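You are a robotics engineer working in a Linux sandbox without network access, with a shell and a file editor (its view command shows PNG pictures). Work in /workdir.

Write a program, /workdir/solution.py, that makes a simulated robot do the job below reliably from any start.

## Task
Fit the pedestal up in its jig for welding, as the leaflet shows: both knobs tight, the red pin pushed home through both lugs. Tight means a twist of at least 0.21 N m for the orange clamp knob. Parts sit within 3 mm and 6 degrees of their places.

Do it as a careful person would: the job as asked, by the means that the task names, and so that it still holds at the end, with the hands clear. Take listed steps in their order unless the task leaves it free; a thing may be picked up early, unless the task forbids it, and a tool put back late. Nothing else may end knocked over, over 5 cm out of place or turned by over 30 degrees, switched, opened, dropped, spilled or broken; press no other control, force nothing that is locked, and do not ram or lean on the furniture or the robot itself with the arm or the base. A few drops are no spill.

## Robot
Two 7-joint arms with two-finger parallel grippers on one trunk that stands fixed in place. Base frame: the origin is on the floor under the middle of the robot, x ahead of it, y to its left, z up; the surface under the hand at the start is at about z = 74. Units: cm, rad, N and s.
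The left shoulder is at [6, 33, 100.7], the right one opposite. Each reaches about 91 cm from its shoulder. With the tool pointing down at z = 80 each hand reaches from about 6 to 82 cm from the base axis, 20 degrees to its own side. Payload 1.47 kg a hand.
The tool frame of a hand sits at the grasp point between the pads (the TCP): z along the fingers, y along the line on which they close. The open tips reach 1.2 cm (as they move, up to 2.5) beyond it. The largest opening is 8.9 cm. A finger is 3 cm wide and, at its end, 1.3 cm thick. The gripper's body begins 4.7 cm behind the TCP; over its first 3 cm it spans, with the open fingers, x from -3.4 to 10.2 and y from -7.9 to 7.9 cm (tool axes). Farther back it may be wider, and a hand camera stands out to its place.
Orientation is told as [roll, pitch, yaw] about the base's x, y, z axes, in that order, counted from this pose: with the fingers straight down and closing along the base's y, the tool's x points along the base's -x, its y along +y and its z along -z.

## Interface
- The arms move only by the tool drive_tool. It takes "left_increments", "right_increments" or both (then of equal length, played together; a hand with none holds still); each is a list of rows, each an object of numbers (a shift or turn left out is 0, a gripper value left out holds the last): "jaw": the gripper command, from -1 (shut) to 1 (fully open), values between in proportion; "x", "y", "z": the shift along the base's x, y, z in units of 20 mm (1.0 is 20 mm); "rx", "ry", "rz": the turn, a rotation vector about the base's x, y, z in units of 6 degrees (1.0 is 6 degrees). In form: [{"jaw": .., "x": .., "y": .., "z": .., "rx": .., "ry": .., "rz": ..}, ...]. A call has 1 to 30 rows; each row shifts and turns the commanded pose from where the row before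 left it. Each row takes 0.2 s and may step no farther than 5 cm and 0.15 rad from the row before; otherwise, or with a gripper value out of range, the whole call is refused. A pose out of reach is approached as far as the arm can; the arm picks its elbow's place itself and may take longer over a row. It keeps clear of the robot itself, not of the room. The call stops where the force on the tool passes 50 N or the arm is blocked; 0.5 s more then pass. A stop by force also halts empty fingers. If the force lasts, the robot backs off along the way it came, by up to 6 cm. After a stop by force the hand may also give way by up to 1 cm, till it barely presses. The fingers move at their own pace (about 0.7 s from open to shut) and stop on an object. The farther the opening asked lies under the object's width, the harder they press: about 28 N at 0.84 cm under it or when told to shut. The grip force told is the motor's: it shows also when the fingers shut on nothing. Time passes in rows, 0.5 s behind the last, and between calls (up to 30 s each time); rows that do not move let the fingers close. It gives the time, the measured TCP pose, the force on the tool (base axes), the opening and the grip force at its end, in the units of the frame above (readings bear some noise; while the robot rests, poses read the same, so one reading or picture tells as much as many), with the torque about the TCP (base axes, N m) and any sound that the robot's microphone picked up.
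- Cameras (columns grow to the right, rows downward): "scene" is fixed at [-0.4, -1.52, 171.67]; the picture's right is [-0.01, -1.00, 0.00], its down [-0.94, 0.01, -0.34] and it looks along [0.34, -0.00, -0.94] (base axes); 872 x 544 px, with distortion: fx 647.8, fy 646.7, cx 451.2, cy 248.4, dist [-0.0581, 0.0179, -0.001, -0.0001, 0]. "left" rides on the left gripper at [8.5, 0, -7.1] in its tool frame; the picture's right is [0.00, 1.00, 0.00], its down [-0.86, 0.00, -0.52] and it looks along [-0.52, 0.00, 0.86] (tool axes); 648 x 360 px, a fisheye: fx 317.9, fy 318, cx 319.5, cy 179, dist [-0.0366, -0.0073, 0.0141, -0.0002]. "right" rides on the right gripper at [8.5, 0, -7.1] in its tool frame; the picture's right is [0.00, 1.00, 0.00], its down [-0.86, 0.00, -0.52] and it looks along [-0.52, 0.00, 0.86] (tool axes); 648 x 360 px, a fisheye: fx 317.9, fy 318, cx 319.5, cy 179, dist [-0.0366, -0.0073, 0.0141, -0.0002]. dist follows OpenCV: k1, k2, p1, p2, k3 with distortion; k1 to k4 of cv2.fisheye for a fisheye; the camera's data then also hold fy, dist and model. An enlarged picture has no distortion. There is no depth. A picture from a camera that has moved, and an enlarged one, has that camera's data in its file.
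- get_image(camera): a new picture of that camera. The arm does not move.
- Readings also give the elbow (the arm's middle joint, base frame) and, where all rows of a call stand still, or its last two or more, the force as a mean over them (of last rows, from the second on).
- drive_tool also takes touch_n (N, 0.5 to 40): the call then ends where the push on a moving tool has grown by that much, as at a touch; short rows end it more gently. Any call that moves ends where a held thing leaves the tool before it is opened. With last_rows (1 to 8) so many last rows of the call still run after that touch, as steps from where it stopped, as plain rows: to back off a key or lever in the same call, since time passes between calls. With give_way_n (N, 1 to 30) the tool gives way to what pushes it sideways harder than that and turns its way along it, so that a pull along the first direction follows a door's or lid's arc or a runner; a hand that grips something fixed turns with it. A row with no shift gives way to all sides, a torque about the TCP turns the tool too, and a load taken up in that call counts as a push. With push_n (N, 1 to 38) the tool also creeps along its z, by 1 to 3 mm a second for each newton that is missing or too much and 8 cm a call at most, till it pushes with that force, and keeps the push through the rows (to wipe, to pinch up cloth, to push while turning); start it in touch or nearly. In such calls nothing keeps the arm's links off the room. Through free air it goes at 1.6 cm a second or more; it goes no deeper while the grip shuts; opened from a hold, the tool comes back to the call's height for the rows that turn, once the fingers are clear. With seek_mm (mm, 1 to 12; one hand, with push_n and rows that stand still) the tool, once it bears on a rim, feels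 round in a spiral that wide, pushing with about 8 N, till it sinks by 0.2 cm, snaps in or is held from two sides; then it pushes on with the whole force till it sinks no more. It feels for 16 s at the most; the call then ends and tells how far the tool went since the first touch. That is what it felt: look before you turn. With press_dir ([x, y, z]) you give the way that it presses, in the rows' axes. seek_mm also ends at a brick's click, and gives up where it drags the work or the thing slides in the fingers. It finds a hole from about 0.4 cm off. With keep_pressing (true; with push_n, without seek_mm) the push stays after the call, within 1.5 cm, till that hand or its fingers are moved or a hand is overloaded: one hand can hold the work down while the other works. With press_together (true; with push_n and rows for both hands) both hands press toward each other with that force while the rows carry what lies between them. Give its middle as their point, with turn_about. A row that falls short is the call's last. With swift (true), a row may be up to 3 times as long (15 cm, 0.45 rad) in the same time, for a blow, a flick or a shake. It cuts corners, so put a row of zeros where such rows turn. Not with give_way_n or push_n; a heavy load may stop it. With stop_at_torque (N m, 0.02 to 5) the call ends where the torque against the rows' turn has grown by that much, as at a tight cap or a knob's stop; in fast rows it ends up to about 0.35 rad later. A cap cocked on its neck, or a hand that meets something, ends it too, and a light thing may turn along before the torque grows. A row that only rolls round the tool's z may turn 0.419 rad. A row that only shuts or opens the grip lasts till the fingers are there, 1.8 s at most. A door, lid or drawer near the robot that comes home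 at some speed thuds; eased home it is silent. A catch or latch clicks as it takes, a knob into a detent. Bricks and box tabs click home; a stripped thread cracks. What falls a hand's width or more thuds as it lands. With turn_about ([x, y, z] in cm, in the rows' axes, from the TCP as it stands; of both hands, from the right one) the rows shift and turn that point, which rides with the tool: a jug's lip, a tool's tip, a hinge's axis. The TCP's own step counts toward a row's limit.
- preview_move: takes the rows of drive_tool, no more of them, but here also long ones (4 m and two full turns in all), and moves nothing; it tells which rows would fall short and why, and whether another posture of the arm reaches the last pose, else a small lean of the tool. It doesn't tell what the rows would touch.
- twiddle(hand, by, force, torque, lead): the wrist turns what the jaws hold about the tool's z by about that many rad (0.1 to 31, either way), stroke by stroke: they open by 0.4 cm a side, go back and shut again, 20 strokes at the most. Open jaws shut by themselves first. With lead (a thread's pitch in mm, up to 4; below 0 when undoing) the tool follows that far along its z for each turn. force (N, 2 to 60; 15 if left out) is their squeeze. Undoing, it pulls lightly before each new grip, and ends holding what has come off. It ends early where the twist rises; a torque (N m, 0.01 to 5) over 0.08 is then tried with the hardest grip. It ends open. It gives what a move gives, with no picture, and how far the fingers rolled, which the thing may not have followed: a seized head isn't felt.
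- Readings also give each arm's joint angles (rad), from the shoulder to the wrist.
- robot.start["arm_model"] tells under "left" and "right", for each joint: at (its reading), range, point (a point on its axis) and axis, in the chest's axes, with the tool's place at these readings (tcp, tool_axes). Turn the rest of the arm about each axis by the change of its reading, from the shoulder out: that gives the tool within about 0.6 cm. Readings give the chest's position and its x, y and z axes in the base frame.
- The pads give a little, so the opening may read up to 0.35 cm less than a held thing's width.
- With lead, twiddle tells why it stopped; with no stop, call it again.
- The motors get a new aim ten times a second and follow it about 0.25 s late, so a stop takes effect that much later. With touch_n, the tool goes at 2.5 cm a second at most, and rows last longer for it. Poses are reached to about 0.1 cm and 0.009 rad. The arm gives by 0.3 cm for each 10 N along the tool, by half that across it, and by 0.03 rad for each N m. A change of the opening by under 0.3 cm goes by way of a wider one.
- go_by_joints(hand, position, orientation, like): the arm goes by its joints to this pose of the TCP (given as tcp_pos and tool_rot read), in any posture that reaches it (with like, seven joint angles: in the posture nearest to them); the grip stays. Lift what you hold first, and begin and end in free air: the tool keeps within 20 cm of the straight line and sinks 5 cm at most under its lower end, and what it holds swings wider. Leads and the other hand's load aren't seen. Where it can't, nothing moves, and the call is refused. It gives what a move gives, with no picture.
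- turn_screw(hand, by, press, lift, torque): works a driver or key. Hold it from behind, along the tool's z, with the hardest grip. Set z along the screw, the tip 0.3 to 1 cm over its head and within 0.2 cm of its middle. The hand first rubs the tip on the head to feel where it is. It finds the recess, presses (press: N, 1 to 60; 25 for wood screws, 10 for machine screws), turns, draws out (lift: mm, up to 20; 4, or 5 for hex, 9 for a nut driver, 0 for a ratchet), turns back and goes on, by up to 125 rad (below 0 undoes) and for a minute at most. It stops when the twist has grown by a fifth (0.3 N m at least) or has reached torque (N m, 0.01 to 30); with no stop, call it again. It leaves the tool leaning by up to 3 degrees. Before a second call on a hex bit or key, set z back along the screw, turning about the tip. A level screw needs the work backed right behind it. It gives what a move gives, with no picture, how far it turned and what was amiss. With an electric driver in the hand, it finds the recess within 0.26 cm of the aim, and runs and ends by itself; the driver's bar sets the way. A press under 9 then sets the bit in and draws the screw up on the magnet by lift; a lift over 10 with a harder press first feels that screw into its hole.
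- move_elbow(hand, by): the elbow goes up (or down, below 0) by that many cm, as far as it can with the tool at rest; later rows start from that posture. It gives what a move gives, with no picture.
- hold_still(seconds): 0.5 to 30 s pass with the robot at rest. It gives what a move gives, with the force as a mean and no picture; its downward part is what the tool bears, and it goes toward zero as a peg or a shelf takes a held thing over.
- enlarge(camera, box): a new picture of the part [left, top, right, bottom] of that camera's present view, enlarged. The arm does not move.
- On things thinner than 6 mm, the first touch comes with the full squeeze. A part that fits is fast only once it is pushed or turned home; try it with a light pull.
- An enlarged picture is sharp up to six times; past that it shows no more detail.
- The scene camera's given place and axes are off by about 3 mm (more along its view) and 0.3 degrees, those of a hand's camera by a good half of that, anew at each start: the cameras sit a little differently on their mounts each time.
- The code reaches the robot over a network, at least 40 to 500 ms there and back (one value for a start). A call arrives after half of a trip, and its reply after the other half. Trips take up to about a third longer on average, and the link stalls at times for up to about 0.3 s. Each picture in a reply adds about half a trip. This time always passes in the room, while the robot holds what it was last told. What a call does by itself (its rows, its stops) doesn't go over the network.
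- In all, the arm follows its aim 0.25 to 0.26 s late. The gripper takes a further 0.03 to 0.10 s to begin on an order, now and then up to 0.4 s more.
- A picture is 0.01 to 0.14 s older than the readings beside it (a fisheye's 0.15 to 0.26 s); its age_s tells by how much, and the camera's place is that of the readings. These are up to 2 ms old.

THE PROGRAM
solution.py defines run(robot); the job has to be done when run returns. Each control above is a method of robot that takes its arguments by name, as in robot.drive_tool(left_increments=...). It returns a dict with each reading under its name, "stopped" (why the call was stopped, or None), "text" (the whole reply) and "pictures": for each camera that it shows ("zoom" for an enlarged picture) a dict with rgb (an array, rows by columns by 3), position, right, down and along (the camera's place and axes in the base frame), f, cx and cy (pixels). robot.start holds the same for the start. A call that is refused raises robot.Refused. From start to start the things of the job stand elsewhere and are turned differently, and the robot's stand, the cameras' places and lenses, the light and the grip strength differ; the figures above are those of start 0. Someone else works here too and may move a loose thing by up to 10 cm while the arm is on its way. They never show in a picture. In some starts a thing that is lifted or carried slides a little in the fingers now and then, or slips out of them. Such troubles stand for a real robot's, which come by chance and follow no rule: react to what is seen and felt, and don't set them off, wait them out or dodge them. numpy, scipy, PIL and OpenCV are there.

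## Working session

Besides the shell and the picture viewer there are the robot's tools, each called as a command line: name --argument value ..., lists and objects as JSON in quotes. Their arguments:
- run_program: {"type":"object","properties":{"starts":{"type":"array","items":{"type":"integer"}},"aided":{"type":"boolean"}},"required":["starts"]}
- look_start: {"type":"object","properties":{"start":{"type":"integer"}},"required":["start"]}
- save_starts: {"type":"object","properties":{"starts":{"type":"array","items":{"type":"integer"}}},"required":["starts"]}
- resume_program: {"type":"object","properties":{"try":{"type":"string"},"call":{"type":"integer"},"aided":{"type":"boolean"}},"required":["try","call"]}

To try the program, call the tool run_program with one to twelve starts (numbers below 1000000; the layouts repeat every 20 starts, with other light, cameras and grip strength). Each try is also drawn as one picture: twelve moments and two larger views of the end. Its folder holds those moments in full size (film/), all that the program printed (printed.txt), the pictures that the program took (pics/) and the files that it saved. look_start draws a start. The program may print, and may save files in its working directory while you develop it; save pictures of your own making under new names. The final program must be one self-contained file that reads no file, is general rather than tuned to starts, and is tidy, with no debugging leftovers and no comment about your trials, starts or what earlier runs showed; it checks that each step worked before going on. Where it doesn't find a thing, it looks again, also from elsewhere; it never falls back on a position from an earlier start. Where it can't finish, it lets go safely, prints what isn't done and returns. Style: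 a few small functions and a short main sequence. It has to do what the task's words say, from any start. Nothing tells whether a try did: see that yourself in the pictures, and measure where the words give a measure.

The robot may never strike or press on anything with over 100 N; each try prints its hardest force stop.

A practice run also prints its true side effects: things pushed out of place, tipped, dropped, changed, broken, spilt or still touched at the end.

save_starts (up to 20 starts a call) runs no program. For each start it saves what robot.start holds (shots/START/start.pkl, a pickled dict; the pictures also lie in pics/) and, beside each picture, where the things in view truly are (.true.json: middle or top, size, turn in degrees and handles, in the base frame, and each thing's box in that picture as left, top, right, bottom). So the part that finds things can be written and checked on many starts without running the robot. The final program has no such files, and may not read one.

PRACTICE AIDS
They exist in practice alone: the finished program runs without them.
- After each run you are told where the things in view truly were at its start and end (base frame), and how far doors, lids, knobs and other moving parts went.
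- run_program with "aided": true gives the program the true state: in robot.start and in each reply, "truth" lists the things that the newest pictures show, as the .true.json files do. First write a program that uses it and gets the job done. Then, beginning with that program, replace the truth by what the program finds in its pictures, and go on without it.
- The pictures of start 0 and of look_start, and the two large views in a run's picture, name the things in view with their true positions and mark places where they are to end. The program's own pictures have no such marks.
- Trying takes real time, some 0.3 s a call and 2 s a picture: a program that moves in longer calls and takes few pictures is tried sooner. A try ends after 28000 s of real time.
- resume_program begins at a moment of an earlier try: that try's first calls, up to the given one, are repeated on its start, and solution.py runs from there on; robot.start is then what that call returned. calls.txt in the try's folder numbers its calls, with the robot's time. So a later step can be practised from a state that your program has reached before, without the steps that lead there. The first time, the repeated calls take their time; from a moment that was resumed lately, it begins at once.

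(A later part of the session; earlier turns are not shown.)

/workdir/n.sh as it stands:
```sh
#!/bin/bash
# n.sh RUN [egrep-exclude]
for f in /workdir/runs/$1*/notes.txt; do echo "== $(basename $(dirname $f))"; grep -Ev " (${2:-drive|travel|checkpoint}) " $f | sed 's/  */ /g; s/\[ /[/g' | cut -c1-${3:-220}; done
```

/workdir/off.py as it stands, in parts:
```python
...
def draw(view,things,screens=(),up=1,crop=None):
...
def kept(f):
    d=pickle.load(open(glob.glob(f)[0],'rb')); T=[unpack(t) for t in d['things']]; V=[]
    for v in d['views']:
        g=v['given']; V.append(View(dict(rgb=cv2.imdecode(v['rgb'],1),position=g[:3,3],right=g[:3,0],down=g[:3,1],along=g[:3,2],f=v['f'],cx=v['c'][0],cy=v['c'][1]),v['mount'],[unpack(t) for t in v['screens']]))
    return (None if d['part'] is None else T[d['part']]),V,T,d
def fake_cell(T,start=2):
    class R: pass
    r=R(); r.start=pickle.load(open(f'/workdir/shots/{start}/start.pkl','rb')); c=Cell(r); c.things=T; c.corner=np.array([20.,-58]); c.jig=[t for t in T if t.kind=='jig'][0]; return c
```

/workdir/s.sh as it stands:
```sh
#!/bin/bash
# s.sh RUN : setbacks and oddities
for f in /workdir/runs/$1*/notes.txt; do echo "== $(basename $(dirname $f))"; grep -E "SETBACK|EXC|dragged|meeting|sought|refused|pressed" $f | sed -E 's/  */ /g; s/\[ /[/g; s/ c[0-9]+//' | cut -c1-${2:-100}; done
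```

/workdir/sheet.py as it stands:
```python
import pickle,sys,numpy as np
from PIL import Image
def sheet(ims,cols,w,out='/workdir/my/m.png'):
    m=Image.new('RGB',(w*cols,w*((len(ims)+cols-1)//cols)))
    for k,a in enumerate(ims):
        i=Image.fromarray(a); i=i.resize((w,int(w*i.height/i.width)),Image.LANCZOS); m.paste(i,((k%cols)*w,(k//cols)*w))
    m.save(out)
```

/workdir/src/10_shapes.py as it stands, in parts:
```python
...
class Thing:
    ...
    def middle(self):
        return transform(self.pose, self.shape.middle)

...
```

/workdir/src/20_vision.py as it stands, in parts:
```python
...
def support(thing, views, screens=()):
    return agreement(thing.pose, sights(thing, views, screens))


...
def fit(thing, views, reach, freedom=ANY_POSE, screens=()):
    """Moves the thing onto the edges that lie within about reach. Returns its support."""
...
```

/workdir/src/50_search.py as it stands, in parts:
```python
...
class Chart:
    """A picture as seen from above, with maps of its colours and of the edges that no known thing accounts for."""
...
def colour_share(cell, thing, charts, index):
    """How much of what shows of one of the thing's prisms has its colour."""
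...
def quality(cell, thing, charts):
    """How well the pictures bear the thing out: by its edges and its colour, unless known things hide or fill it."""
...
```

run_program --starts '[120,121,123,125,127,128,129,133]'

```text
start 120: the program ran to its end; ended at 1371 s after 624 calls; force stops 0; side effects: none; picture: runs/036_start120/film.png
truly, at the start (base frame, cm): long foot plate middle [26.6, 17.5, 75.0], turned 113.0 degrees; short top plate middle [41.4, 25.8, 75.7], turned -94.0 degrees; long web middle [52.5, 18.0, 77.5], turned -90.0 degrees; cross rib middle [52.5, -3.5, 76.9], turned -90.0 degrees; eye lug middle [52.5, -14.0, 76.8], turned -90.0 degrees; long web middle [52.5, 6.0, 77.5], turned -90.0 degrees; cross rib middle [52.5, -8.5, 76.9], turned -90.0 degrees; eye lug middle [52.5, -19.0, 76.8], turned -90.0 degrees; red gauge pin middle [40.4, -27.0, 76.4], turned 0.0 degrees; orange clamp knob middle [43.2, -35.7, 75.6], turned -47.0 degrees; orange clamp knob middle [61.3, -19.9, 75.6], turned 80.0 degrees; pedestal leaflet middle [68.6, 5.0, 87.3], turned -91.0 degrees
truly, at the end (base frame, cm): long foot plate middle [37.0, -3.0, 76.7], turned -90.0 degrees; short top plate middle [36.9, -3.0, 82.3], turned -90.0 degrees; long web middle [35.6, -3.0, 79.5], turned -90.0 degrees; cross rib middle [37.0, 0.4, 79.5], turned -90.0 degrees; eye lug middle [36.9, -5.3, 84.5], turned 90.0 degrees; long web middle [38.4, -3.0, 79.5], turned -90.0 degrees; cross rib middle [37.0, -6.4, 79.5], turned -90.0 degrees; eye lug middle [37.0, -0.7, 84.5], turned -90.0 degrees; red gauge pin middle [36.9, -3.6, 85.1], turned 0.0 degrees; orange clamp knob middle [37.0, -11.0, 78.6], turned 174.0 degrees; orange clamp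 knob middle [37.0, 5.0, 78.6], turned 30.0 degrees; yellow plug middle [43.7, 47.1, 74.8], turned 0.0 degrees; blue plug middle [39.3, 45.1, 74.8], turned 0.0 degrees; red plug middle [34.9, 45.7, 74.8], turned 0.0 degrees; white plug middle [30.5, 44.8, 74.8], turned 0.0 degrees; green plug middle [26.1, 47.7, 74.8], turned 0.0 degrees

start 121: the program ran to its end; ended at 1975 s after 368 calls; force stops 0; side effects: none; picture: runs/036_start121/film.png
truly, at the start (base frame, cm): long foot plate middle [33.4, 6.6, 75.5], turned -107.0 degrees; short top plate middle [48.4, -4.7, 75.3], turned 101.0 degrees; long web middle [57.5, 3.0, 77.5], turned -90.0 degrees; cross rib middle [57.5, -18.5, 76.9], turned -90.0 degrees; eye lug middle [57.5, -29.0, 76.8], turned -90.0 degrees; long web middle [57.5, -9.0, 77.5], turned -90.0 degrees; cross rib middle [57.5, -23.5, 76.9], turned -90.0 degrees; eye lug middle [57.5, -34.0, 76.8], turned -90.0 degrees; red gauge pin middle [45.4, -42.0, 76.4], turned 0.0 degrees; orange clamp knob middle [58.1, -43.2, 75.6], turned 165.0 degrees; orange clamp knob middle [38.6, -55.9, 75.6], turned -165.0 degrees; pedestal leaflet middle [76.6, -25.7, 87.3], turned -81.0 degrees; blue plug middle [44.3, 30.1, 74.8], turned 0.0 degrees; red plug middle [39.9, 30.7, 74.8], turned 0.0 degrees; yellow plug middle [48.7, 32.1, 74.8], turned 0.0 degrees
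truly, at the end (base frame, cm): long foot plate middle [42.0, -18.0, 76.7], turned -90.0 degrees; short top plate middle [31.1, -12.0, 74.3], turned 90.0 degrees; long web middle [57.5, 3.0, 77.5], turned -90.0 degrees; cross rib middle [57.5, -18.5, 76.9], turned -90.0 degrees; eye lug middle [57.5, -29.0, 76.8], turned -90.0 degrees; long web middle [57.5, -9.0, 77.5], turned -90.0 degrees; cross rib middle [57.5, -23.5, 76.9], turned -90.0 degrees; eye lug middle [57.5, -34.0, 76.8], turned -90.0 degrees; red gauge pin middle [45.4, -42.0, 76.4], turned 0.0 degrees; orange clamp knob middle [42.0, -26.0, 78.6], turned 7.0 degrees; orange clamp knob middle [38.3, -55.8, 75.6], turned -166.0 degrees; yellow plug middle [48.7, 32.1, 74.8], turned 0.0 degrees; red plug middle [39.9, 30.7, 74.8], turned 0.0 degrees; blue plug middle [44.3, 30.1, 74.8], turned 0.0 degrees; green plug middle [31.1, 32.7, 74.8], turned 0.0 degrees; white plug middle [35.5, 29.8, 74.8], turned 0.0 degrees
Stopped: no camera has a view of the place. Not fitted: knob, web, web, rib, rib, top plate, lug, lug, pin.

start 123: the program ran to its end; ended at 1362 s after 607 calls; force stops 0; side effects: none; picture: runs/036_start123/film.png
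truly, at the start (base frame, cm): long foot plate middle [39.1, 5.3, 75.7], turned 102.0 degrees; short top plate middle [53.0, 14.3, 75.1], turned -40.0 degrees; long web middle [62.5, 3.0, 77.5], turned -90.0 degrees; cross rib middle [62.5, -18.5, 76.9], turned -90.0 degrees; eye lug middle [62.5, -29.0, 76.8], turned -90.0 degrees; long web middle [62.5, -9.0, 77.5], turned -90.0 degrees; cross rib middle [62.5, -23.5, 76.9], turned -90.0 degrees; eye lug middle [62.5, -34.0, 76.8], turned -90.0 degrees; red gauge pin middle [50.4, -42.0, 76.4], turned 0.0 degrees; orange clamp knob middle [38.1, -22.3, 75.6], turned 36.0 degrees; orange clamp knob middle [36.1, -32.0, 75.6], turned 136.0 degrees; white plug middle [40.5, 29.8, 74.8], turned 0.0 degrees; red plug middle [44.9, 30.7, 74.8], turned 0.0 degrees
truly, at the end (base frame, cm): long foot plate middle [47.0, -18.0, 76.7], turned -90.0 degrees; short top plate middle [47.1, -17.9, 82.3], turned 90.0 degrees; long web middle [45.6, -18.0, 79.5], turned -90.0 degrees; cross rib middle [47.1, -14.6, 79.5], turned -90.0 degrees; eye lug middle [47.1, -20.2, 84.5], turned -90.0 degrees; long web middle [48.4, -18.0, 79.5], turned -90.0 degrees; cross rib middle [47.1, -21.4, 79.5], turned -90.0 degrees; eye lug middle [47.1, -15.7, 84.5], turned -90.0 degrees; red gauge pin middle [47.1, -18.6, 85.1], turned 0.0 degrees; orange clamp knob middle [47.0, -26.0, 78.6], turned -115.0 degrees; orange clamp knob middle [47.0, -10.0, 78.6], turned 21.0 degrees; green plug middle [36.1, 32.7, 74.8], turned 0.0 degrees; red plug middle [44.9, 30.7, 74.8], turned 0.0 degrees; white plug middle [40.5, 29.8, 74.8], turned 0.0 degrees; blue plug middle [49.3, 30.1, 74.8], turned 0.0 degrees; yellow plug middle [53.7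, 32.1, 74.8], turned 0.0 degrees

start 125: the program ran to its end; ended at 1391 s after 678 calls; force stops 0; side effects: none; picture: runs/036_start125/film.png
truly, at the start (base frame, cm): long foot plate middle [51.3, 17.0, 75.5], turned -138.0 degrees; short top plate middle [38.1, -8.3, 75.2], turned 21.0 degrees; long web middle [62.5, 8.0, 77.5], turned -90.0 degrees; cross rib middle [62.5, -13.5, 76.9], turned -90.0 degrees; eye lug middle [62.5, -24.0, 76.8], turned -90.0 degrees; long web middle [62.5, -4.0, 77.5], turned -90.0 degrees; cross rib middle [62.5, -18.5, 76.9], turned -90.0 degrees; eye lug middle [62.5, -29.0, 76.8], turned -90.0 degrees; red gauge pin middle [50.4, -37.0, 76.4], turned 0.0 degrees; orange clamp knob middle [42.6, -30.2, 75.6], turned -110.0 degrees; orange clamp knob middle [59.1, -38.7, 75.6], turned 24.0 degrees; pedestal leaflet middle [83.2, -16.5, 87.3], turned -89.0 degrees; blue plug middle [49.3, 35.1, 74.8], turned 0.0 degrees; red plug middle [44.9, 35.7, 74.8], turned 0.0 degrees; white plug middle [40.5, 34.8, 74.8], turned 0.0 degrees; yellow plug middle [53.7, 37.1, 74.8], turned 0.0 degrees
truly, at the end (base frame, cm): long foot plate middle [47.0, -13.0, 76.7], turned 90.0 degrees; short top plate middle [47.1, -12.9, 82.3], turned -90.0 degrees; long web middle [45.7, -13.0, 79.5], turned -90.0 degrees; cross rib middle [47.1, -9.6, 79.5], turned -90.0 degrees; eye lug middle [47.1, -15.2, 84.5], turned -90.0 degrees; long web middle [48.5, -13.0, 79.5], turned -90.0 degrees; cross rib middle [47.1, -16.4, 79.5], turned -90.0 degrees; eye lug middle [47.1, -10.6, 84.5], turned -90.0 degrees; red gauge pin middle [47.1, -13.6, 85.1], turned 0.0 degrees; orange clamp knob middle [47.0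, -21.0, 78.6], turned 98.0 degrees; orange clamp knob middle [47.0, -5.0, 78.6], turned -81.0 degrees; green plug middle [36.1, 37.7, 74.8], turned 0.0 degrees; red plug middle [44.9, 35.7, 74.8], turned 0.0 degrees; white plug middle [40.5, 34.8, 74.8], turned 0.0 degrees; blue plug middle [49.3, 35.1, 74.8], turned 0.0 degrees; yellow plug middle [53.7, 37.1, 74.8], turned 0.0 degrees

start 127: the program ran to its end; ended at 1787 s after 571 calls; force stops 0; side effects: none; picture: runs/036_start127/film.png
truly, at the start (base frame, cm): long foot plate middle [53.7, -10.1, 75.3], turned -90.0 degrees; short top plate middle [50.5, 10.4, 75.7], turned 41.0 degrees; long web middle [62.5, 8.0, 77.5], turned -90.0 degrees; cross rib middle [62.5, -13.5, 76.9], turned -90.0 degrees; eye lug middle [62.5, -24.0, 76.8], turned -90.0 degrees; long web middle [62.5, -4.0, 77.5], turned -90.0 degrees; cross rib middle [62.5, -18.5, 76.9], turned -90.0 degrees; eye lug middle [62.5, -29.0, 76.8], turned -90.0 degrees; red gauge pin middle [50.4, -37.0, 76.4], turned 0.0 degrees; orange clamp knob middle [56.0, -42.7, 75.6], turned -51.0 degrees; orange clamp knob middle [36.7, -19.4, 75.6], turned -90.0 degrees; pedestal leaflet middle [82.6, -9.8, 87.3], turned -90.0 degrees; blue plug middle [49.3, 35.1, 74.8], turned 0.0 degrees; white plug middle [40.5, 34.8, 74.8], turned 0.0 degrees; red plug middle [44.9, 35.7, 74.8], turned 0.0 degrees; yellow plug middle [53.7, 37.1, 74.8], turned 0.0 degrees
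truly, at the end (base frame, cm): long foot plate middle [47.0, -13.0, 76.7], turned 90.0 degrees; short top plate middle [50.5, 10.4, 75.7], turned 41.0 degrees; long web middle [48.4, -13.0, 79.5], turned -90.0 degrees; cross rib middle [62.5, -13.5, 76.9], turned -90.0 degrees; eye lug middle [62.5, -24.0, 76.8], turned -90.0 degrees; long web middle [62.5, -3.9, 77.5], turned -90.0 degrees; cross rib middle [62.5, -18.5, 76.9], turned -90.0 degrees; eye lug middle [62.5, -29.0, 76.8], turned -90.0 degrees; red gauge pin middle [50.4, -37.0, 76.4], turned 0.0 degrees; orange clamp knob middle [47.0, -5.0, 78.6], turned -165.0 degrees; orange clamp knob middle [47.0, -21.0, 78.6], turned 105.0 degrees; green plug middle [36.1, 37.7, 74.8], turned 0.0 degrees; red plug middle [44.9, 35.7, 74.8], turned 0.0 degrees; white plug middle [40.5, 34.8, 74.8], turned 0.0 degrees; blue plug middle [49.3, 35.1, 74.8], turned 0.0 degrees; yellow plug middle [53.7, 37.1, 74.8], turned 0.0 degrees
Stopped: the web is nowhere to be seen. Not fitted: web, rib, rib, top plate, lug, lug, pin.

start 128: the program ran to its end; ended at 1191 s after 553 calls; force stops 0; side effects: none; picture: runs/036_start128/film.png
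truly, at the start (base frame, cm): long foot plate middle [25.3, 0.6, 74.3], turned 99.0 degrees; short top plate middle [44.8, 24.3, 75.3], turned -143.0 degrees; long web middle [52.5, 18.0, 77.5], turned -90.0 degrees; cross rib middle [52.5, -3.5, 76.9], turned -90.0 degrees; eye lug middle [52.5, -14.0, 76.8], turned -90.0 degrees; long web middle [52.5, 6.0, 77.5], turned -90.0 degrees; cross rib middle [52.5, -8.5, 76.9], turned -90.0 degrees; eye lug middle [52.5, -19.0, 76.8], turned -90.0 degrees; red gauge pin middle [40.4, -27.0, 76.4], turned 0.0 degrees; orange clamp knob middle [36.4, -38.4, 75.6], turned -111.0 degrees; orange clamp knob middle [29.8, -30.0, 75.6], turned 156.0 degrees; pedestal leaflet middle [71.9, -3.6, 87.3], turned -89.0 degrees
truly, at the end (base frame, cm): long foot plate middle [37.0, -3.0, 76.7], turned -90.0 degrees; short top plate middle [37.0, -2.9, 82.3], turned -90.0 degrees; long web middle [35.6, -3.0, 79.5], turned -90.0 degrees; cross rib middle [37.0, 0.4, 79.5], turned -90.0 degrees; eye lug middle [37.1, -5.2, 84.5], turned 90.0 degrees; long web middle [38.4, -3.0, 79.5], turned -90.0 degrees; cross rib middle [37.0, -6.3, 79.5], turned -90.0 degrees; eye lug middle [37.1, -0.6, 84.5], turned -89.0 degrees; red gauge pin middle [37.0, -3.6, 85.1], turned 0.0 degrees; orange clamp knob middle [37.0, 5.0, 78.6], turned -114.0 degrees; orange clamp knob middle [37.0, -11.0, 78.6], turned -53.0 degrees; yellow plug middle [43.7, 47.2, 74.8], turned 0.0 degrees; blue plug middle [39.3, 45.2, 74.8], turned 0.0 degrees; red plug middle [34.9, 45.8, 74.8], turned 0.0 degrees; white plug middle [30.5, 44.9, 74.8], turned 0.0 degrees; green plug middle [26.1, 47.8, 74.8], turned 0.0 degrees

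start 129: the program ran to its end; ended at 1391 s after 584 calls; force stops 0; side effects: none; picture: runs/036_start129/film.png
truly, at the start (base frame, cm): long foot plate middle [27.3, 20.1, 75.3], turned -74.0 degrees; short top plate middle [39.0, 29.6, 75.1], turned -108.0 degrees; long web middle [52.5, 18.0, 77.5], turned -90.0 degrees; cross rib middle [52.5, -3.5, 76.9], turned -90.0 degrees; eye lug middle [52.5, -14.0, 76.8], turned -90.0 degrees; long web middle [52.5, 6.0, 77.5], turned -90.0 degrees; cross rib middle [52.5, -8.5, 76.9], turned -90.0 degrees; eye lug middle [52.5, -19.0, 76.8], turned -90.0 degrees; red gauge pin middle [40.4, -27.0, 76.4], turned 0.0 degrees; orange clamp knob middle [25.0, -2.9, 75.6], turned 145.0 degrees; orange clamp knob middle [44.0, 0.7, 75.6], turned 173.0 degrees; pedestal leaflet middle [69.2, -4.7, 87.3], turned -87.0 degrees; blue plug middle [39.3, 45.2, 74.8], turned 0.0 degrees; red plug middle [34.9, 45.8, 74.8], turned 0.0 degrees; yellow plug middle [43.7, 47.2, 74.8], turned 0.0 degrees; white plug middle [30.5, 44.9, 74.8], turned 0.0 degrees
truly, at the end (base frame, cm): long foot plate middle [37.0, -3.0, 76.7], turned 90.0 degrees; short top plate middle [37.0, -2.9, 82.3], turned -90.0 degrees; long web middle [35.6, -3.0, 79.5], turned -90.0 degrees; cross rib middle [37.0, 0.4, 79.5], turned -90.0 degrees; eye lug middle [37.0, -5.2, 84.5], turned 90.0 degrees; long web middle [38.4, -3.0, 79.5], turned -90.0 degrees; cross rib middle [37.0, -6.4, 79.5], turned -90.0 degrees; eye lug middle [37.0, -0.6, 84.5], turned -90.0 degrees; red gauge pin middle [37.0, -3.5, 85.1], turned 0.0 degrees; orange clamp knob middle [37.0, 5.0, 78.6], turned 11.0 degrees; orange clamp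 knob middle [37.0, -11.0, 78.6], turned 21.0 degrees; yellow plug middle [43.7, 47.2, 74.8], turned 0.0 degrees; blue plug middle [39.3, 45.2, 74.8], turned 0.0 degrees; red plug middle [34.9, 45.8, 74.8], turned 0.0 degrees; white plug middle [30.5, 44.9, 74.8], turned 0.0 degrees; green plug middle [26.1, 47.8, 74.8], turned 0.0 degrees

start 133: the program ran to its end; ended at 1299 s after 555 calls; force stops 0; side effects: none; picture: runs/036_start133/film.png
truly, at the start (base frame, cm): long foot plate middle [42.7, 15.2, 75.2], turned 57.0 degrees; short top plate middle [56.7, -1.4, 75.2], turned 97.0 degrees; long web middle [62.5, 3.0, 77.5], turned -90.0 degrees; cross rib middle [62.5, -18.5, 76.9], turned -90.0 degrees; eye lug middle [62.5, -29.0, 76.8], turned -90.0 degrees; long web middle [62.5, -9.0, 77.5], turned -90.0 degrees; cross rib middle [62.5, -23.5, 76.9], turned -90.0 degrees; eye lug middle [62.5, -34.0, 76.8], turned -90.0 degrees; red gauge pin middle [50.4, -42.0, 76.4], turned 0.0 degrees; orange clamp knob middle [62.2, -46.8, 75.6], turned 13.0 degrees; orange clamp knob middle [48.2, -33.1, 75.6], turned -78.0 degrees; white plug middle [40.5, 29.9, 74.8], turned 0.0 degrees; blue plug middle [49.3, 30.2, 74.8], turned 0.0 degrees; red plug middle [44.9, 30.8, 74.8], turned 0.0 degrees; yellow plug middle [53.7, 32.2, 74.8], turned 0.0 degrees; green plug middle [36.1, 32.8, 74.8], turned 0.0 degrees
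truly, at the end (base frame, cm): long foot plate middle [47.0, -18.0, 76.7], turned 90.0 degrees; short top plate middle [47.0, -17.9, 82.3], turned 91.0 degrees; long web middle [45.6, -17.9, 79.5], turned -90.0 degrees; cross rib middle [47.0, -14.5, 79.5], turned -90.0 degrees; eye lug middle [47.0, -20.2, 84.5], turned -89.0 degrees; long web middle [48.4, -17.9, 79.5], turned -90.0 degrees; cross rib middle [47.0, -21.4, 79.5], turned -90.0 degrees; eye lug middle [47.0, -15.6, 84.5], turned -89.0 degrees; red gauge pin middle [47.0, -18.5, 85.1], turned 1.0 degrees; orange clamp knob middle [47.0, -10.0, 78.6], turned -38.0 degrees; orange clamp knob middle [47.0, -26.0, 78.6], turned 142.0 degrees; green plug middle [36.1, 32.8, 74.8], turned 0.0 degrees; red plug middle [44.9, 30.8, 74.8], turned 0.0 degrees; white plug middle [40.5, 29.9, 74.8], turned 0.0 degrees; blue plug middle [49.3, 30.2, 74.8], turned 0.0 degrees; yellow plug middle [53.7, 32.2, 74.8], turned 0.0 degrees
```

```bash
cd /workdir && ./s.sh 036 110 | uniq -f2 -c | cut -c1-130
```

```text
      1 == 036_start120
      1 #147 t455 SETBACK the fingers missed the knob
      1 #177 t519 SETBACK the knob is not where it was
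      1 #483 t1172 sought [0.024 -0.105 0.055] 89, 0.71] | right_elbow: [9.4, -29.82, 130.22] | right joints allow a t
      1 #603 t1336 pressed [0.005 -0.092 0.029] False [0.6 -0.1 0. ]
      1 == 036_start121
      1 #165 t504 SETBACK the right arm finds no free way
     11 #184 t639 SETBACK no camera has a view of the place
      1 == 036_start123
      1 #455 t1127 sought [0.171 -0.079 -0.041] 6, 0.04] | right_width: 0.62 | right_grasp_force: 28.1 | right_joint a
      1 #586 t1319 pressed [-0.03 0.009 -0.087] False [0.6 -0.7 -0.4]
      1 == 036_start125
      1 #657 t1355 pressed [-0.122 0.02 0.001] False [0. 0.1 -0.6]
      1 == 036_start127
      1 #69 t193 SETBACK the foot plate slipped out of the fingers
      3 #95 t272 SETBACK there is no room to grasp the foot plate
      1 #251 t968 SETBACK the web slipped out of the fingers
      7 #293 t1087 SETBACK the web is nowhere to be seen
      1 == 036_start128
      1 #252 t778 sought [-0.044 -0.007 0.001] _elbow: [11.69, -27.62, 129.29] | right joints allow a turn about the t
      1 #532 t1158 pressed [0.02 -0.076 -0.096] False [0.7 -0.1 0.4]
      1 == 036_start129
      1 #62 t169 SETBACK the knob is not where it was
      1 #231 t800 sought [0.004 -0.09 0.089] .834] | right_elbow: [12.99, -26.92, 129.19] | right joints allow a turn 
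      1 #433 t1154 sought [0.184 0.039 0.307] , 0.07] | right_width: 0.63 | right_grasp_force: 27.3 | right_joint angl
      1 #563 t1353 pressed [0.04 0.067 -0.046] False [1. -0.9 0.8]
      1 == 036_start133
      1 #413 t1070 sought [-0.052 0.245 0.179] 0.304] | right_elbow: [11.66, -31.04, 129.88] | right joints allow a tu
      1 #453 t1131 sought [-0.014 0.243 0.175] 1, 0.4] | right_elbow: [12.41, -30.28, 129.86] | right joints allow a t
      1 #534 t1254 pressed [0.023 -0.064 -0.023] False [0.4 -0.8 0.1]
```

```bash
cd /workdir && ./n.sh 036_start121 "drive|checkpoint|in hand|sits|no route" 170 | grep -v travel | head -48; grep -n "no route" runs/036_start121/notes.txt | sed 's/  */ /g' | sed -n '1,6p;40,44p'
```

```text
== 036_start121
#14 t24 c26 find jig 0.604 [41.913 -18.089 76.31 ] [-0. -0. 1.] [0.6 0.26 0.35 0.18 0.28]
#17 t53 c29 leaflet 0.18286467 [76.955 -25.646 87.25 ] -81.406
#17 t53 c30 clutter [57. 24.5 74. ] [67. 30.5 74. ]
#17 t53 c30 clutter [57. 32.5 74. ] [67.5 40. 74. ]
#17 t53 c30 clutter [57. 41.5 74. ] [64. 44.5 74. ]
#50 t118 c52 jig [41.997 -17.956 76.356] 0.762 [-0.008 -0.084 -0.02 0.002 0.001 -0.004] [0.117 -0.125 -0.04 -0. 0.003 -0.003]
#50 t118 c66 find rack 0.495 [57.489 -12.949 74.85 ] [0. 0. 1.] [0.39 0.5 0.31 0.39 0.39]
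#50 t118 c70 rack [2.658 0.524]
#50 t118 c78 find tray 0.476 [41.491 6.515 74.7 ] [-0. 0. 1.] [0.48 0.47 0.33 0.48 0. ]
#50 t118 c93 find foot plate 0.698 [33.501 6.62 75.613] [0.086 -0.242 0.966] [0.7 0.7 0.7 0.7 0.37]
#50 t118 c104 find top plate 0.684 [48.547 -4.749 75.239] [0.018 0.335 0.942] [0.68 0.68 0.68 0.68 0.16]
#50 t118 c110 find knob 0.813 [38.599 -56.106 75.182] [0.007 0.033 0.999] [0.81 0.74 0.33 0.11 0.12]
#50 t118 c115 find knob 0.739 [58.205 -43.111 75.552] [0.032 0.031 0.999] [0.74 0.33 0.11 0.12 0.56]
#50 t118 c120 find pin 0.506 [45.438 -42.203 76.117] [-0.996 -0.079 -0.04 ] [0.51 0.14 0. 0.08 0.07]
#58 t162 c124 located top plate [48.469 -4.739 75.318] 0.828
#61 t169 c127 over top plate [48.478 -4.735 75.312] 0.787
#62 t173 c128 grasp right 2.780 [0.155 -0.001 1.761]
#64 t177 c128 down [0.09 -0.056 0.146 -0.002 -0.001 0.005]
#65 t178 c128 shut 5.740 [0.084 -0.109 0.017 0.002 -0.001 0.005]
#79 t206 c132 located foot plate [33.452 6.665 75.571] 0.727
#82 t212 c135 over foot plate [33.442 6.664 75.592] 0.540
#83 t216 c136 grasp right 0.000 [0.227 0.072 -1.859]
#85 t220 c136 down [0.022 0.038 0.099 0.002 0.004 -0.001]
#86 t221 c136 shut 5.810 [0.002 0.006 0.08 0.004 0.002 0.006]
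#101 t244 c139 lowered [0.03 -0.03 0.072] False [-0.9 -0.5 -1.8] [0.18 0.04 0.06]
#108 t252 c140 placed foot plate [42.018 -17.982 76.69 ] 0.750
#115 t265 c144 located knob [58.172 -43.168 75.603] 0.649
#118 t270 c146 over knob [58.166 -43.17 75.601] 0.685
#119 t274 c146 grasp right 0.000 [0. 0. -0.436]
#121 t278 c146 down [0.089 0.035 0.061 -0.002 -0.002 -0.003]
#122 t279 c146 shut 3.060 [0.062 0.048 0.041 -0.002 -0.002 -0.003]
#136 t299 c149 lowered [0.13 -0.002 1.034] True [0.3 0.2 0.3] [0.02 -0.04 -0.02]
#141 t368 c150 twiddle None 18.500 [42.07 -25.99 80.89]
#142 t430 c150 twiddle None 15.708 [42.06 -25.98 80.61]
#143 t464 c150 twiddle the twist at the wrist rose to the torque asked for 3.630 [42.04 -25.99 80.54]
#150 t472 c151 placed knob [42.025 -25.908 78.629] 0.668
#157 t484 c154 located knob [38.6 -55.822 75.595] 0.689
#160 t490 c156 over knob [38.613 -55.815 75.603] 0.723
#161 t494 c157 grasp right 0.000 [-0. 0. -1.615]
#163 t498 c157 down [0.041 -0.035 0.072 0.001 0.005 0.006]
#164 t500 c157 shut 3.030 [-0.008 -0.033 0.012 0.001 0.005 0.006]
#165 t504 c160 SETBACK the right arm finds no free way
#182 t630 c599 inspected knob 0.722
#184 t639 c632 SETBACK no camera has a view of the place
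#200 t764 c965 inspected knob 0.697
#202 t773 c998 SETBACK no camera has a view of the place
#218 t893 c1348 inspected knob 0.722
160:#165 t504 c160 no route right [41.97 -9.96 86.303]
162:#165 t504 c161 no route right [ 38.613 -55.823 79.95 ]
163:#165 t504 c164 no route right [ 31. -23.992 79.947]
164:#165 t504 c165 no route right [ 30.992 -24. 79.947]
165:#165 t504 c167 no route right [ 31. -24.008 79.947]
166:#165 t504 c168 no route right [ 31.008 -21. 79.947]
200:#165 t504 c255 no route right [ 31.008 -23. 79.947]
201:#165 t504 c258 no route right [ 31. -22.992 79.947]
202:#165 t504 c260 no route right [ 30.992 -23. 79.947]
205:#169 t540 c262 no route right [ 32.759 -25.776 96.417]
206:#169 t540 c264 no route right [ 31.111 -23.247 96.417]
```

```bash
cd /workdir && cat t39.py; sed -n 150,162p runs/036_start121/notes.txt | sed 's/  */ /g' | cut -c1-200; sed -n 203,204p runs/036_start121/notes.txt| cut -c1-200; grep travel runs/036_start121/notes.txt | tail -n +38 | head -8 | sed 's/  */ /g'; ls runs/036_start121 | head -30 | tr '\n' ' '
```

```text
import sys,sim,off
from off import *
_t=off.travel
def tr(cell,arm,goal):
    try: return _t(cell,arm,goal)
    except off.Trouble as e:
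        if 'no free' not in str(e): raise
        print(arm.hand,arm.aim[:3,3],np.round(tool_angles(arm.aim),2),arm.joints,'->',goal[:3,3],np.round(tool_angles(goal),2)); print(arm.lowest,arm.highest)
        arr=list(cell.postures(arm,goal)); print(arr,[off.arm_passes(cell,arm,j,4.5) for j in arr])
        for h in min(arm.aim[2,3],goal[2,3])+np.array([0,3,7,14,20]):
            s,e=(shift(z=max(h-p[2,3],0))@p for p in (arm.aim,goal)); f,l=arm.solve(s,arm.joints),arm.solve(e,arr[0]) if arr else None
            if f is None or l is None: print(h,f,l); continue
            A=off.sweep(arm,f,l); print(round(h),''.join('.' if off.arm_passes(cell,arm,j) else 'w' if not cell.is_clear(arm.links(j),LINKS[:,4]+.5) else 'a' for j in A),''.join('.' if off.passes(cell,arm,arm.tool_at(j)) else 'x' for j in A),round(min(arm.tool_at(j)[2,3] for j in A),1))
        sys.exit()
off.travel=tr
sim.trial(int(sys.argv[1]),0.07)
#158 t489 c154 travel right [ 38.6 -55.822 82.455] [-0.555 0.009 -0.052 2.494 -0.007 0.639 -2.168] 82.500
#160 t490 c156 over knob [ 38.613 -55.815 75.603] 0.723
#161 t494 c157 drive right [-0.012 -0.021 0.008 0.001 -0.003 -0.002] None 
#161 t494 c157 travel right [ 38.343 -55.803 82.462] [-0.557 0.002 -0.056 2.501 -0.007 0.639 -2.136] 82.500
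#161 t494 c157 grasp right 0.000 [-0. 0. -1.615]
#163 t498 c157 drive right [ 0.027 -0.023 -0.018 0.001 0.003 0.004] None 
#163 t498 c157 down [ 0.041 -0.035 0.072 0.001 0.005 0.006]
#164 t500 c157 shut 3.030 [-0.008 -0.033 0.012 0.001 0.005 0.006]
#165 t504 c157 drive left [ 0.007 -0.013 -0.045 0.002 0.001 0. ] None 
#165 t504 c157 travel left [ 42. 50. 114.] [-0.363 -0.244 -0.065 1.798 -0.017 1.585 -0.426] 114.000
#165 t504 c160 no route right [41.97 -9.96 86.303]
#165 t504 c160 SETBACK the right arm finds no free way
#165 t504 c161 no route right [ 38.613 -55.823 79.95 ]
#166 t535 c260 drive right [-0.015 -0.013 -0.053  0.     0.002  0.002] None 
#168 t539 c260 drive right [ 0.013 -0.011 -0.021  0.     0.001  0.002] None 
#152 t478 c152 travel right [ 43.493 -53.605 90.437] [-0.223 -0.019 -0.239 2.241 -0.105 0.983 -0.869] 90.400
#155 t483 c152 travel right [ 35.489 -51.575 90.437] [-0.492 -0.401 -0.049 2.651 -0.084 0.799 -2.651] 90.400
#158 t489 c154 travel right [ 38.6 -55.822 82.455] [-0.555 0.009 -0.052 2.494 -0.007 0.639 -2.168] 82.500
#161 t494 c157 travel right [ 38.343 -55.803 82.462] [-0.557 0.002 -0.056 2.501 -0.007 0.639 -2.136] 82.500
#165 t504 c157 travel left [ 42. 50. 114.] [-0.363 -0.244 -0.065 1.798 -0.017 1.585 -0.426] 114.000
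#170 t573 c423 travel left [ 29.831 -17.367 96.452] [ 1.25 0.204 -0.007 1.854 -0.394 0.991 -1.745] 96.500
#173 t581 c427 travel left [ 42. 50. 114.] [-0.375 -0.241 -0.056 1.796 -0.014 1.588 -0.429] 114.000
#174 t614 c598 travel left [ 49.716 -16.702 98.966] [0.798 0.887 0.049 0.651 0.047 1.66 0.99 ] 99.000
calls.txt film film.png k001_survey_.pkl k002_leaflet_leaflet.pkl k003_jig_jig.pkl k004_found_.pkl k005_loc_top.pkl k006_pick_top.pkl k007_loc_foot.pkl k008_pick_foot.pkl k009_held_foot.pkl k010_held_foot.pkl k011_placed_foot.pkl k012_loc_knob.pkl k013_pick_knob.pkl k014_held_knob.pkl k015_held_knob.pkl k016_held_knob.pkl k017_placed_knob.pkl k018_loc_knob.pkl k019_pick_knob.pkl k020_inspect_.pkl k021_inspect_.pkl k022_inspect_.pkl k023_inspect_.pkl k024_inspect_.pkl k025_inspect_.pkl k026_inspect_.pkl k027_inspect_.pkl 
```

```bash
cd /workdir && ./n.sh 036_start127 "drive|checkpoint|in hand|sits|no route|travel" 170 | sed -n '8,40p;64,100p'; ls runs/036_start127 | tr '\n' ' '
```

```text
#49 t119 c67 rack [3.037 0.496]
#49 t119 c74 find tray 0.501 [46.478 11.603 74.7 ] [-0. 0. 1.] [0.5 0.49 0.32 0.28 0.27]
#49 t119 c88 find foot plate 0.526 [53.78 -10.005 75.239] [0.016 0.351 0.936] [0.51 0.53 0.3 0.26 0. ]
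#49 t119 c97 find top plate 0.594 [50.526 10.505 75.631] [0.015 -0.079 0.997] [0.59 0.18 0.08 0. 0. ]
#49 t119 c102 find knob 0.656 [56.103 -42.637 75.335] [-0.01 0.016 1. ] [0.57 0.66 0.24 0.09 0.07]
#49 t119 c107 find knob 0.567 [36.846 -19.252 75.702] [0.07 0.031 0.997] [0.57 0.24 0.09 0.07 0. ]
#49 t119 c112 find pin 0.455 [50.632 -37.268 75.427] [-0.982 -0.021 0.186] [0.41 0.45 0.25 0.12 0.16]
#57 t167 c116 located foot plate [53.761 -10.063 75.314] 0.817
#61 t175 c120 over foot plate [53.748 -10.052 75.322] 0.755
#64 t182 c121 grasp right 2.220 [0.221 -0.001 1.584]
#66 t187 c121 down [0.012 -0.071 0.098 0.002 0.003 -0.001]
#67 t188 c121 shut 5.850 [0.003 -0.1 -0.001 0.008 0.001 -0.001]
#69 t193 c121 SETBACK the foot plate slipped out of the fingers
#85 t223 c147 find foot plate 0.683 [54.613 -10.093 74.941] [-0.004 0.238 0.971] [0.68 0.68 0.68 0.68 0.68]
#92 t264 c157 located foot plate [54.577 -10.122 75.035] 0.735
#95 t272 c161 over foot plate [54.645 -10.128 75.121] 0.595
#95 t272 c179 SETBACK there is no room to grasp the foot plate
#102 t313 c190 located foot plate [54.695 -10.107 75.127] 0.780
#102 t313 c214 SETBACK there is no room to grasp the foot plate
#109 t355 c225 located foot plate [54.686 -10.094 75.151] 0.755
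#109 t355 c252 SETBACK there is no room to grasp the foot plate
#116 t403 c264 located foot plate [54.632 -10.145 75.114] 0.804
#120 t411 c268 over foot plate [54.644 -10.13 75.11 ] 0.759
#123 t419 c270 grasp right 1.960 [0.191 0.009 1.549]
#125 t423 c270 down [0.004 0.009 0.24 -0.001 0.003 0.002]
#126 t424 c270 shut 5.810 [-0.044 0.059 0.147 -0.005 0.002 -0.003]
#141 t454 c274 lowered [0.072 -0.069 -0.027] False [2.6 -1.7 -1.4] [0.26 0.07 0.31]
#148 t464 c275 placed foot plate [47.065 -13.081 76.584] 0.778
#157 t481 c278 located knob [36.785 -19.34 75.606] 0.622
#160 t487 c281 over knob [36.799 -19.333 75.6 ] 0.679
#161 t491 c281 grasp right 0.000 [0. 0. -0.358]
#163 t496 c281 down [-0.026 -0.008 0.09 0.002 0.002 0.003]
#164 t497 c281 shut 3.090 [-0.041 0.008 0.06 0.002 -0. -0.005]
#267 t998 c373 find web 0 [74.735 0.19 78.37 ] [-0.401 0.915 -0.028] [0 0 0 0 0]
#267 t998 c390 find web 0.217 [73.406 -15.276 79.309] [0.999 -0.034 -0.021] [0.13 0.18 0. 0.15 0.22]
#267 t998 c409 find web 0.299 [52.297 -8.159 77.128] [0.006 0.999 0.034] [0.24 0.3 0.3 0.19 0.25]
#267 t998 c421 find web 0.328 [45.34 -13.817 75.685] [0.065 -0.003 0.998] [0.2 0.33 0. 0. 0. ]
#280 t1053 c433 find web 0.178 [48.648 9.199 76.637] [-0.116 0.484 0.868] [0. 0. 0.18 0. 0. ]
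#293 t1087 c447 find web 0.326 [62.578 -3.911 77.199] [0.169 -0.346 0.923] [0.33 0. 0. 0. 0. ]
#293 t1087 c447 SETBACK the web is nowhere to be seen
#306 t1130 c449 inspected knob 0.647
#306 t1130 c450 inspected knob 0.677
#314 t1150 c453 located web [62.442 8.061 77.445] 0.569
#317 t1156 c456 over web [62.54 8.032 77.457] 0.725
#318 t1161 c456 grasp right 0.000 [0. -0. -1.574]
#320 t1165 c456 down [-0.043 -0.06 0.037 -0. -0.002 -0.003]
#321 t1167 c456 shut 0.470 [-0.033 -0.04 -0.003 0. -0.002 0.004]
#337 t1192 c459 lowered [0.072 -0.001 0.067] False [-1.5 0.4 1.9] [-0.15 0.05 0. ]
#348 t1207 c461 placed web [48.463 -13.05 79.377] 0.834
#361 t1232 c472 find web 0.026 [52.472 11.41 72.486] [0.087 -0.112 0.99 ] [0. 0. 0. 0.03 0. ]
#374 t1266 c485 find web 0 [64.129 -4.15 74.415] [-0.077 -0.37 0.926] [0 0 0 0 0]
#374 t1266 c485 SETBACK the web is nowhere to be seen
#387 t1308 c487 inspected web 0.648
#400 t1333 c499 find web 0.139 [45.565 -13.502 75.504] [0.014 -0.015 1. ] [0. 0.14 0. 0. 0.03]
#413 t1367 c512 find web 0.200 [48.787 8.775 76.58 ] [0.03 -0.322 0.946] [0. 0. 0. 0.2 0. ]
#413 t1367 c512 SETBACK the web is nowhere to be seen
#426 t1409 c515 inspected web 0.662
#439 t1434 c526 find web 0.029 [52.173 11.806 73.665] [0.02 -0.045 0.999] [0.03 0. 0. 0. 0.03]
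#452 t1467 c539 find web 0 [51.724 11.55 76.458] [-0.193 -0.773 0.604] [0 0 0 0 0]
#452 t1467 c539 SETBACK the web is nowhere to be seen
#465 t1510 c542 inspected web 0.653
#478 t1533 c552 find web 0.176 [45.117 -9.937 77.063] [0.034 -0.013 0.999] [0. 0. 0. 0.18 0. ]
#491 t1565 c566 find web 0.322 [62.472 -3.905 77.403] [0.15 -0.345 0.927] [0. 0.32 0.21 0.28 0. ]
#491 t1565 c566 SETBACK the web is nowhere to be seen
#504 t1608 c569 inspected web 0.646
#517 t1631 c581 find web 0.101 [45.968 -9.961 75.864] [-0.136 0.102 0.986] [0. 0.1 0. 0. 0. ]
#530 t1667 c595 find web 0.205 [48.804 8.717 76.634] [-0.087 -0.26 0.962] [0. 0.2 0. 0. 0. ]
#530 t1667 c595 SETBACK the web is nowhere to be seen
#543 t1710 c598 inspected web 0.640
#556 t1733 c609 find web 0.183 [51.411 11.228 75.124] [-0.124 -0.071 0.99 ] [0. 0. 0.18 0.03 0. ]
calls.txt film film.png k001_survey_.pkl k002_leaflet_leaflet.pkl k003_jig_jig.pkl k004_found_.pkl k005_loc_foot.pkl k006_pick_foot.pkl k007_search_.pkl k008_loc_foot.pkl k009_pick_foot.pkl k010_loc_foot.pkl k011_loc_foot.pkl k012_loc_foot.pkl k013_pick_foot.pkl k014_held_foot.pkl k015_held_foot.pkl k016_placed_foot.pkl k017_loc_knob.pkl k018_pick_knob.pkl k019_held_knob.pkl k020_held_knob.pkl k021_held_knob.pkl k022_placed_knob.pkl k023_loc_knob.pkl k024_pick_knob.pkl k025_held_knob.pkl k026_held_knob.pkl k027_held_knob.pkl k028_placed_knob.pkl k029_loc_web.pkl k030_pick_web.pkl k031_search_.pkl k032_survey_.pkl k033_survey_.pkl k034_inspect_.pkl k035_loc_web.pkl k036_pick_web.pkl k037_held_web.pkl k038_held_web.pkl k039_held_web.pkl k040_placed_web.pkl k041_survey_.pkl k042_survey_.pkl k043_inspect_.pkl k044_survey_.pkl k045_survey_.pkl k046_inspect_.pkl k047_survey_.pkl k048_survey_.pkl k049_inspect_.pkl k050_survey_.pkl k051_survey_.pkl k052_inspect_.pkl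 k053_survey_.pkl k054_survey_.pkl k055_inspect_.pkl k056_survey_.pkl k057_survey_.pkl notes.txt pics printed.txt solution.py state_00.pkl state_01.pkl state_02.pkl state_03.pkl state_04.pkl state_05.pkl state_06.pkl state_07.pkl state_08.pkl state_09.pkl state_10.pkl state_11.pkl state_12.pkl state_13.pkl state_14.pkl 
```

```bash
cd /workdir && ./n.sh 036_start127 "drive|checkpoint|in hand|sits|no route" 170 | grep -B12 -A8 "web slipped"; cat > /tmp/v.py <<'EOF'
from off import *
p,V,T,d=kept('runs/036_start127/k031*')
contact([v.rgb for v in V],2,560)
print([ (t.kind,t.middle().round(1)) for t in T])
EOF
PYTHONPATH=. python3 /tmp/v.py
```

```text
#228 t881 c295 twiddle None 15.708 [47.05 -4.98 80.54]
#229 t906 c295 twiddle the twist at the wrist rose to the torque asked for 2.723 [47.03 -5.08 80.44]
#236 t915 c296 placed knob [46.94 -4.952 78.568] 0.737
#238 t940 c311 travel right [57.065 -4.982 92.68 ] [0.517 0.339 -0.005 1.745 -0.03 0.963 -2.836] 92.700
#241 t947 c312 travel right [67.414 -6.278 92.68 ] [0.4 0.883 -0.038 0.84 0.108 1.487 0.831] 92.700
#243 t948 c314 located web [62.511 -4.015 77.458] 0.635
#244 t954 c314 travel right [62.511 -4.015 85.238] [0.49 0.674 -0.023 1.421 0.014 1.047 2.021] 85.200
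#246 t955 c316 over web [62.499 -3.986 77.46 ] 0.879
#247 t959 c316 travel right [62.499 -3.986 85.24 ] [0.492 0.674 -0.026 1.419 0.016 1.049 2.033] 85.200
#247 t959 c316 grasp right 0.000 [0. 0. 1.574]
#249 t964 c316 down [-0.016 0.039 0.16 0.002 0.002 0.001]
#250 t965 c316 shut 0.500 [-0.016 0.039 0.21 0.002 0.002 0.001]
#251 t968 c316 SETBACK the web slipped out of the fingers
#256 t980 c317 travel right [63.095 3.84 98.728] [0.569 0.913 0.01 0.621 -0.009 1.609 -0.913] 98.700
#259 t984 c317 travel right [57.02 1.651 98.728] [0.574 0.511 0.031 1.29 -0.019 1.34 -1.737] 98.700
#262 t992 c317 travel right [57.02 -9.583 98.728] [0.449 0.298 -0.021 1.604 0.005 1.237 2.766] 98.700
#265 t997 c317 travel right [68.249 -9.255 98.728] [0.356 0.785 0.019 0.845 -0.012 1.515 1.115] 98.700
#267 t998 c338 find web 0.180 [73.587 0.047 78.427] [-1. -0.014 0.026] [0. 0. 0.18 0. 0.11]
#267 t998 c356 find web 0.497 [62.401 -3.861 77.449] [0.006 0.999 0.042] [0.5 0.38 0.5 0.39 0.49]
#267 t998 c373 find web 0 [74.735 0.19 78.37 ] [-0.401 0.915 -0.028] [0 0 0 0 0]
#267 t998 c390 find web 0.217 [73.406 -15.276 79.309] [0.999 -0.034 -0.021] [0.13 0.18 0. 0.15 0.22]Traceback (most recent call last):
  File "/tmp/v.py", line 1, in <module>
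    from off import *
  File "/workdir/off.py", line 3, in <module>
    exec(''.join(open(f).read() for f in sorted(glob.glob('/workdir/src/[0-9]*.py'))))
    ~~~~^^^^^^^^^^^^^^^^^^^^^^^^^^^^^^^^^^^^^^^^^^^^^^^^^^^^^^^^^^^^^^^^^^^^^^^^^^^^^^
  File "<string>", line 9, in <module>
ModuleNotFoundError: No module named 'cv2'
```

View /workdir/my/m.png

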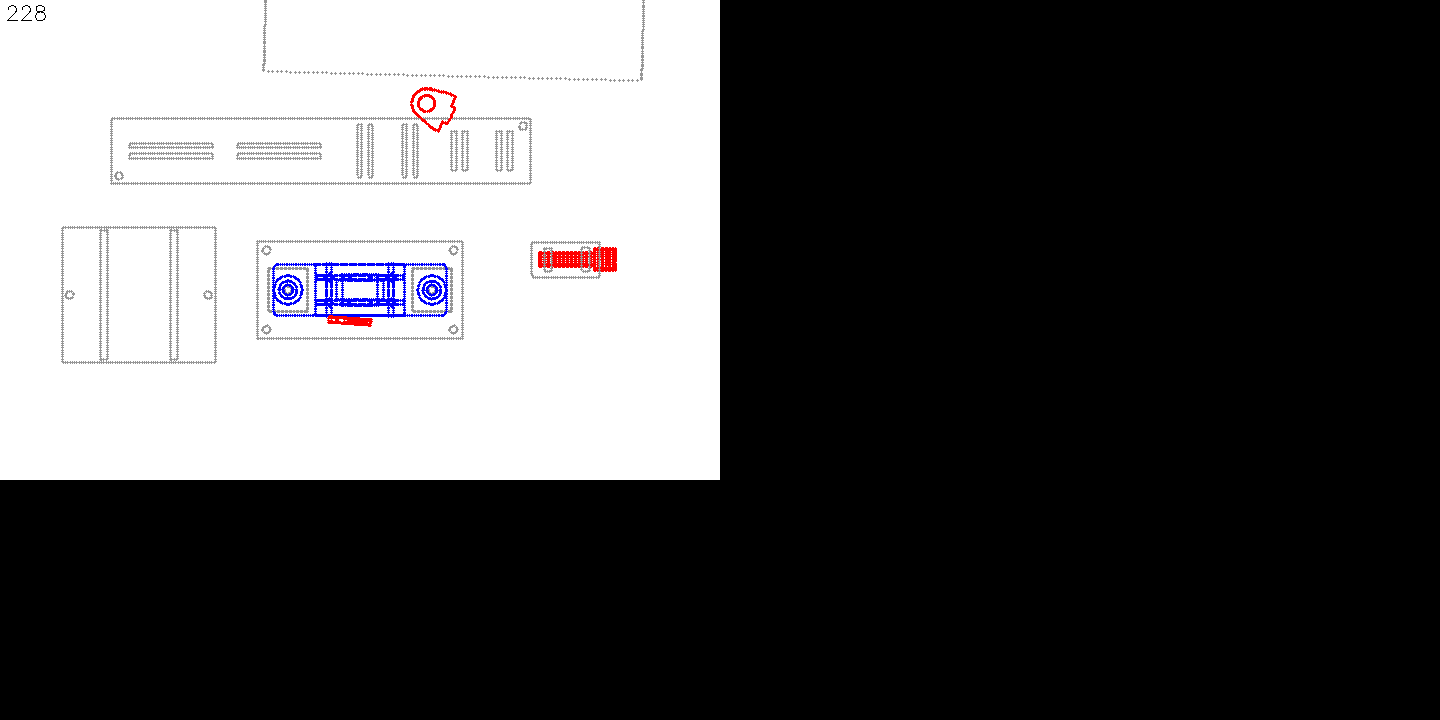

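```bash
cd /workdir && cat > t42.py <<'EOF'
from off import *
p,V,T,d=kept('runs/036_start127/k031*')
w=kept('runs/036_start127/k030*')[0]; cell=fake_cell(T); cell.corner=np.array([30,-58.])
print(support(w,V,T)); fit(w,V,.3,screens=T); print(support(w,V,T),[round(support(w,[v],T),2) for v in V])
C=[Chart(cell,v) for v in V]
print(quality(cell,w,C),colour_share(cell,w,C,0),[round(colour_share(cell,w,[c],0),2) for c in C], support(w,V,T))
contact([draw(v,[w],T,crop=2.2,up=2) for v in V],2,520)
EOF
python3 t42.py
```

```text
0.5026992319912464
0.585306763316131 [np.float64(0.56), np.float64(0.59), np.float64(0.6), np.float64(0.6)]
0.44582042606686123 0.5198637911464246 [np.float64(0.18), np.float64(0.87), np.float64(0.91), np.float64(0.12)] 0.5437737717913674
```

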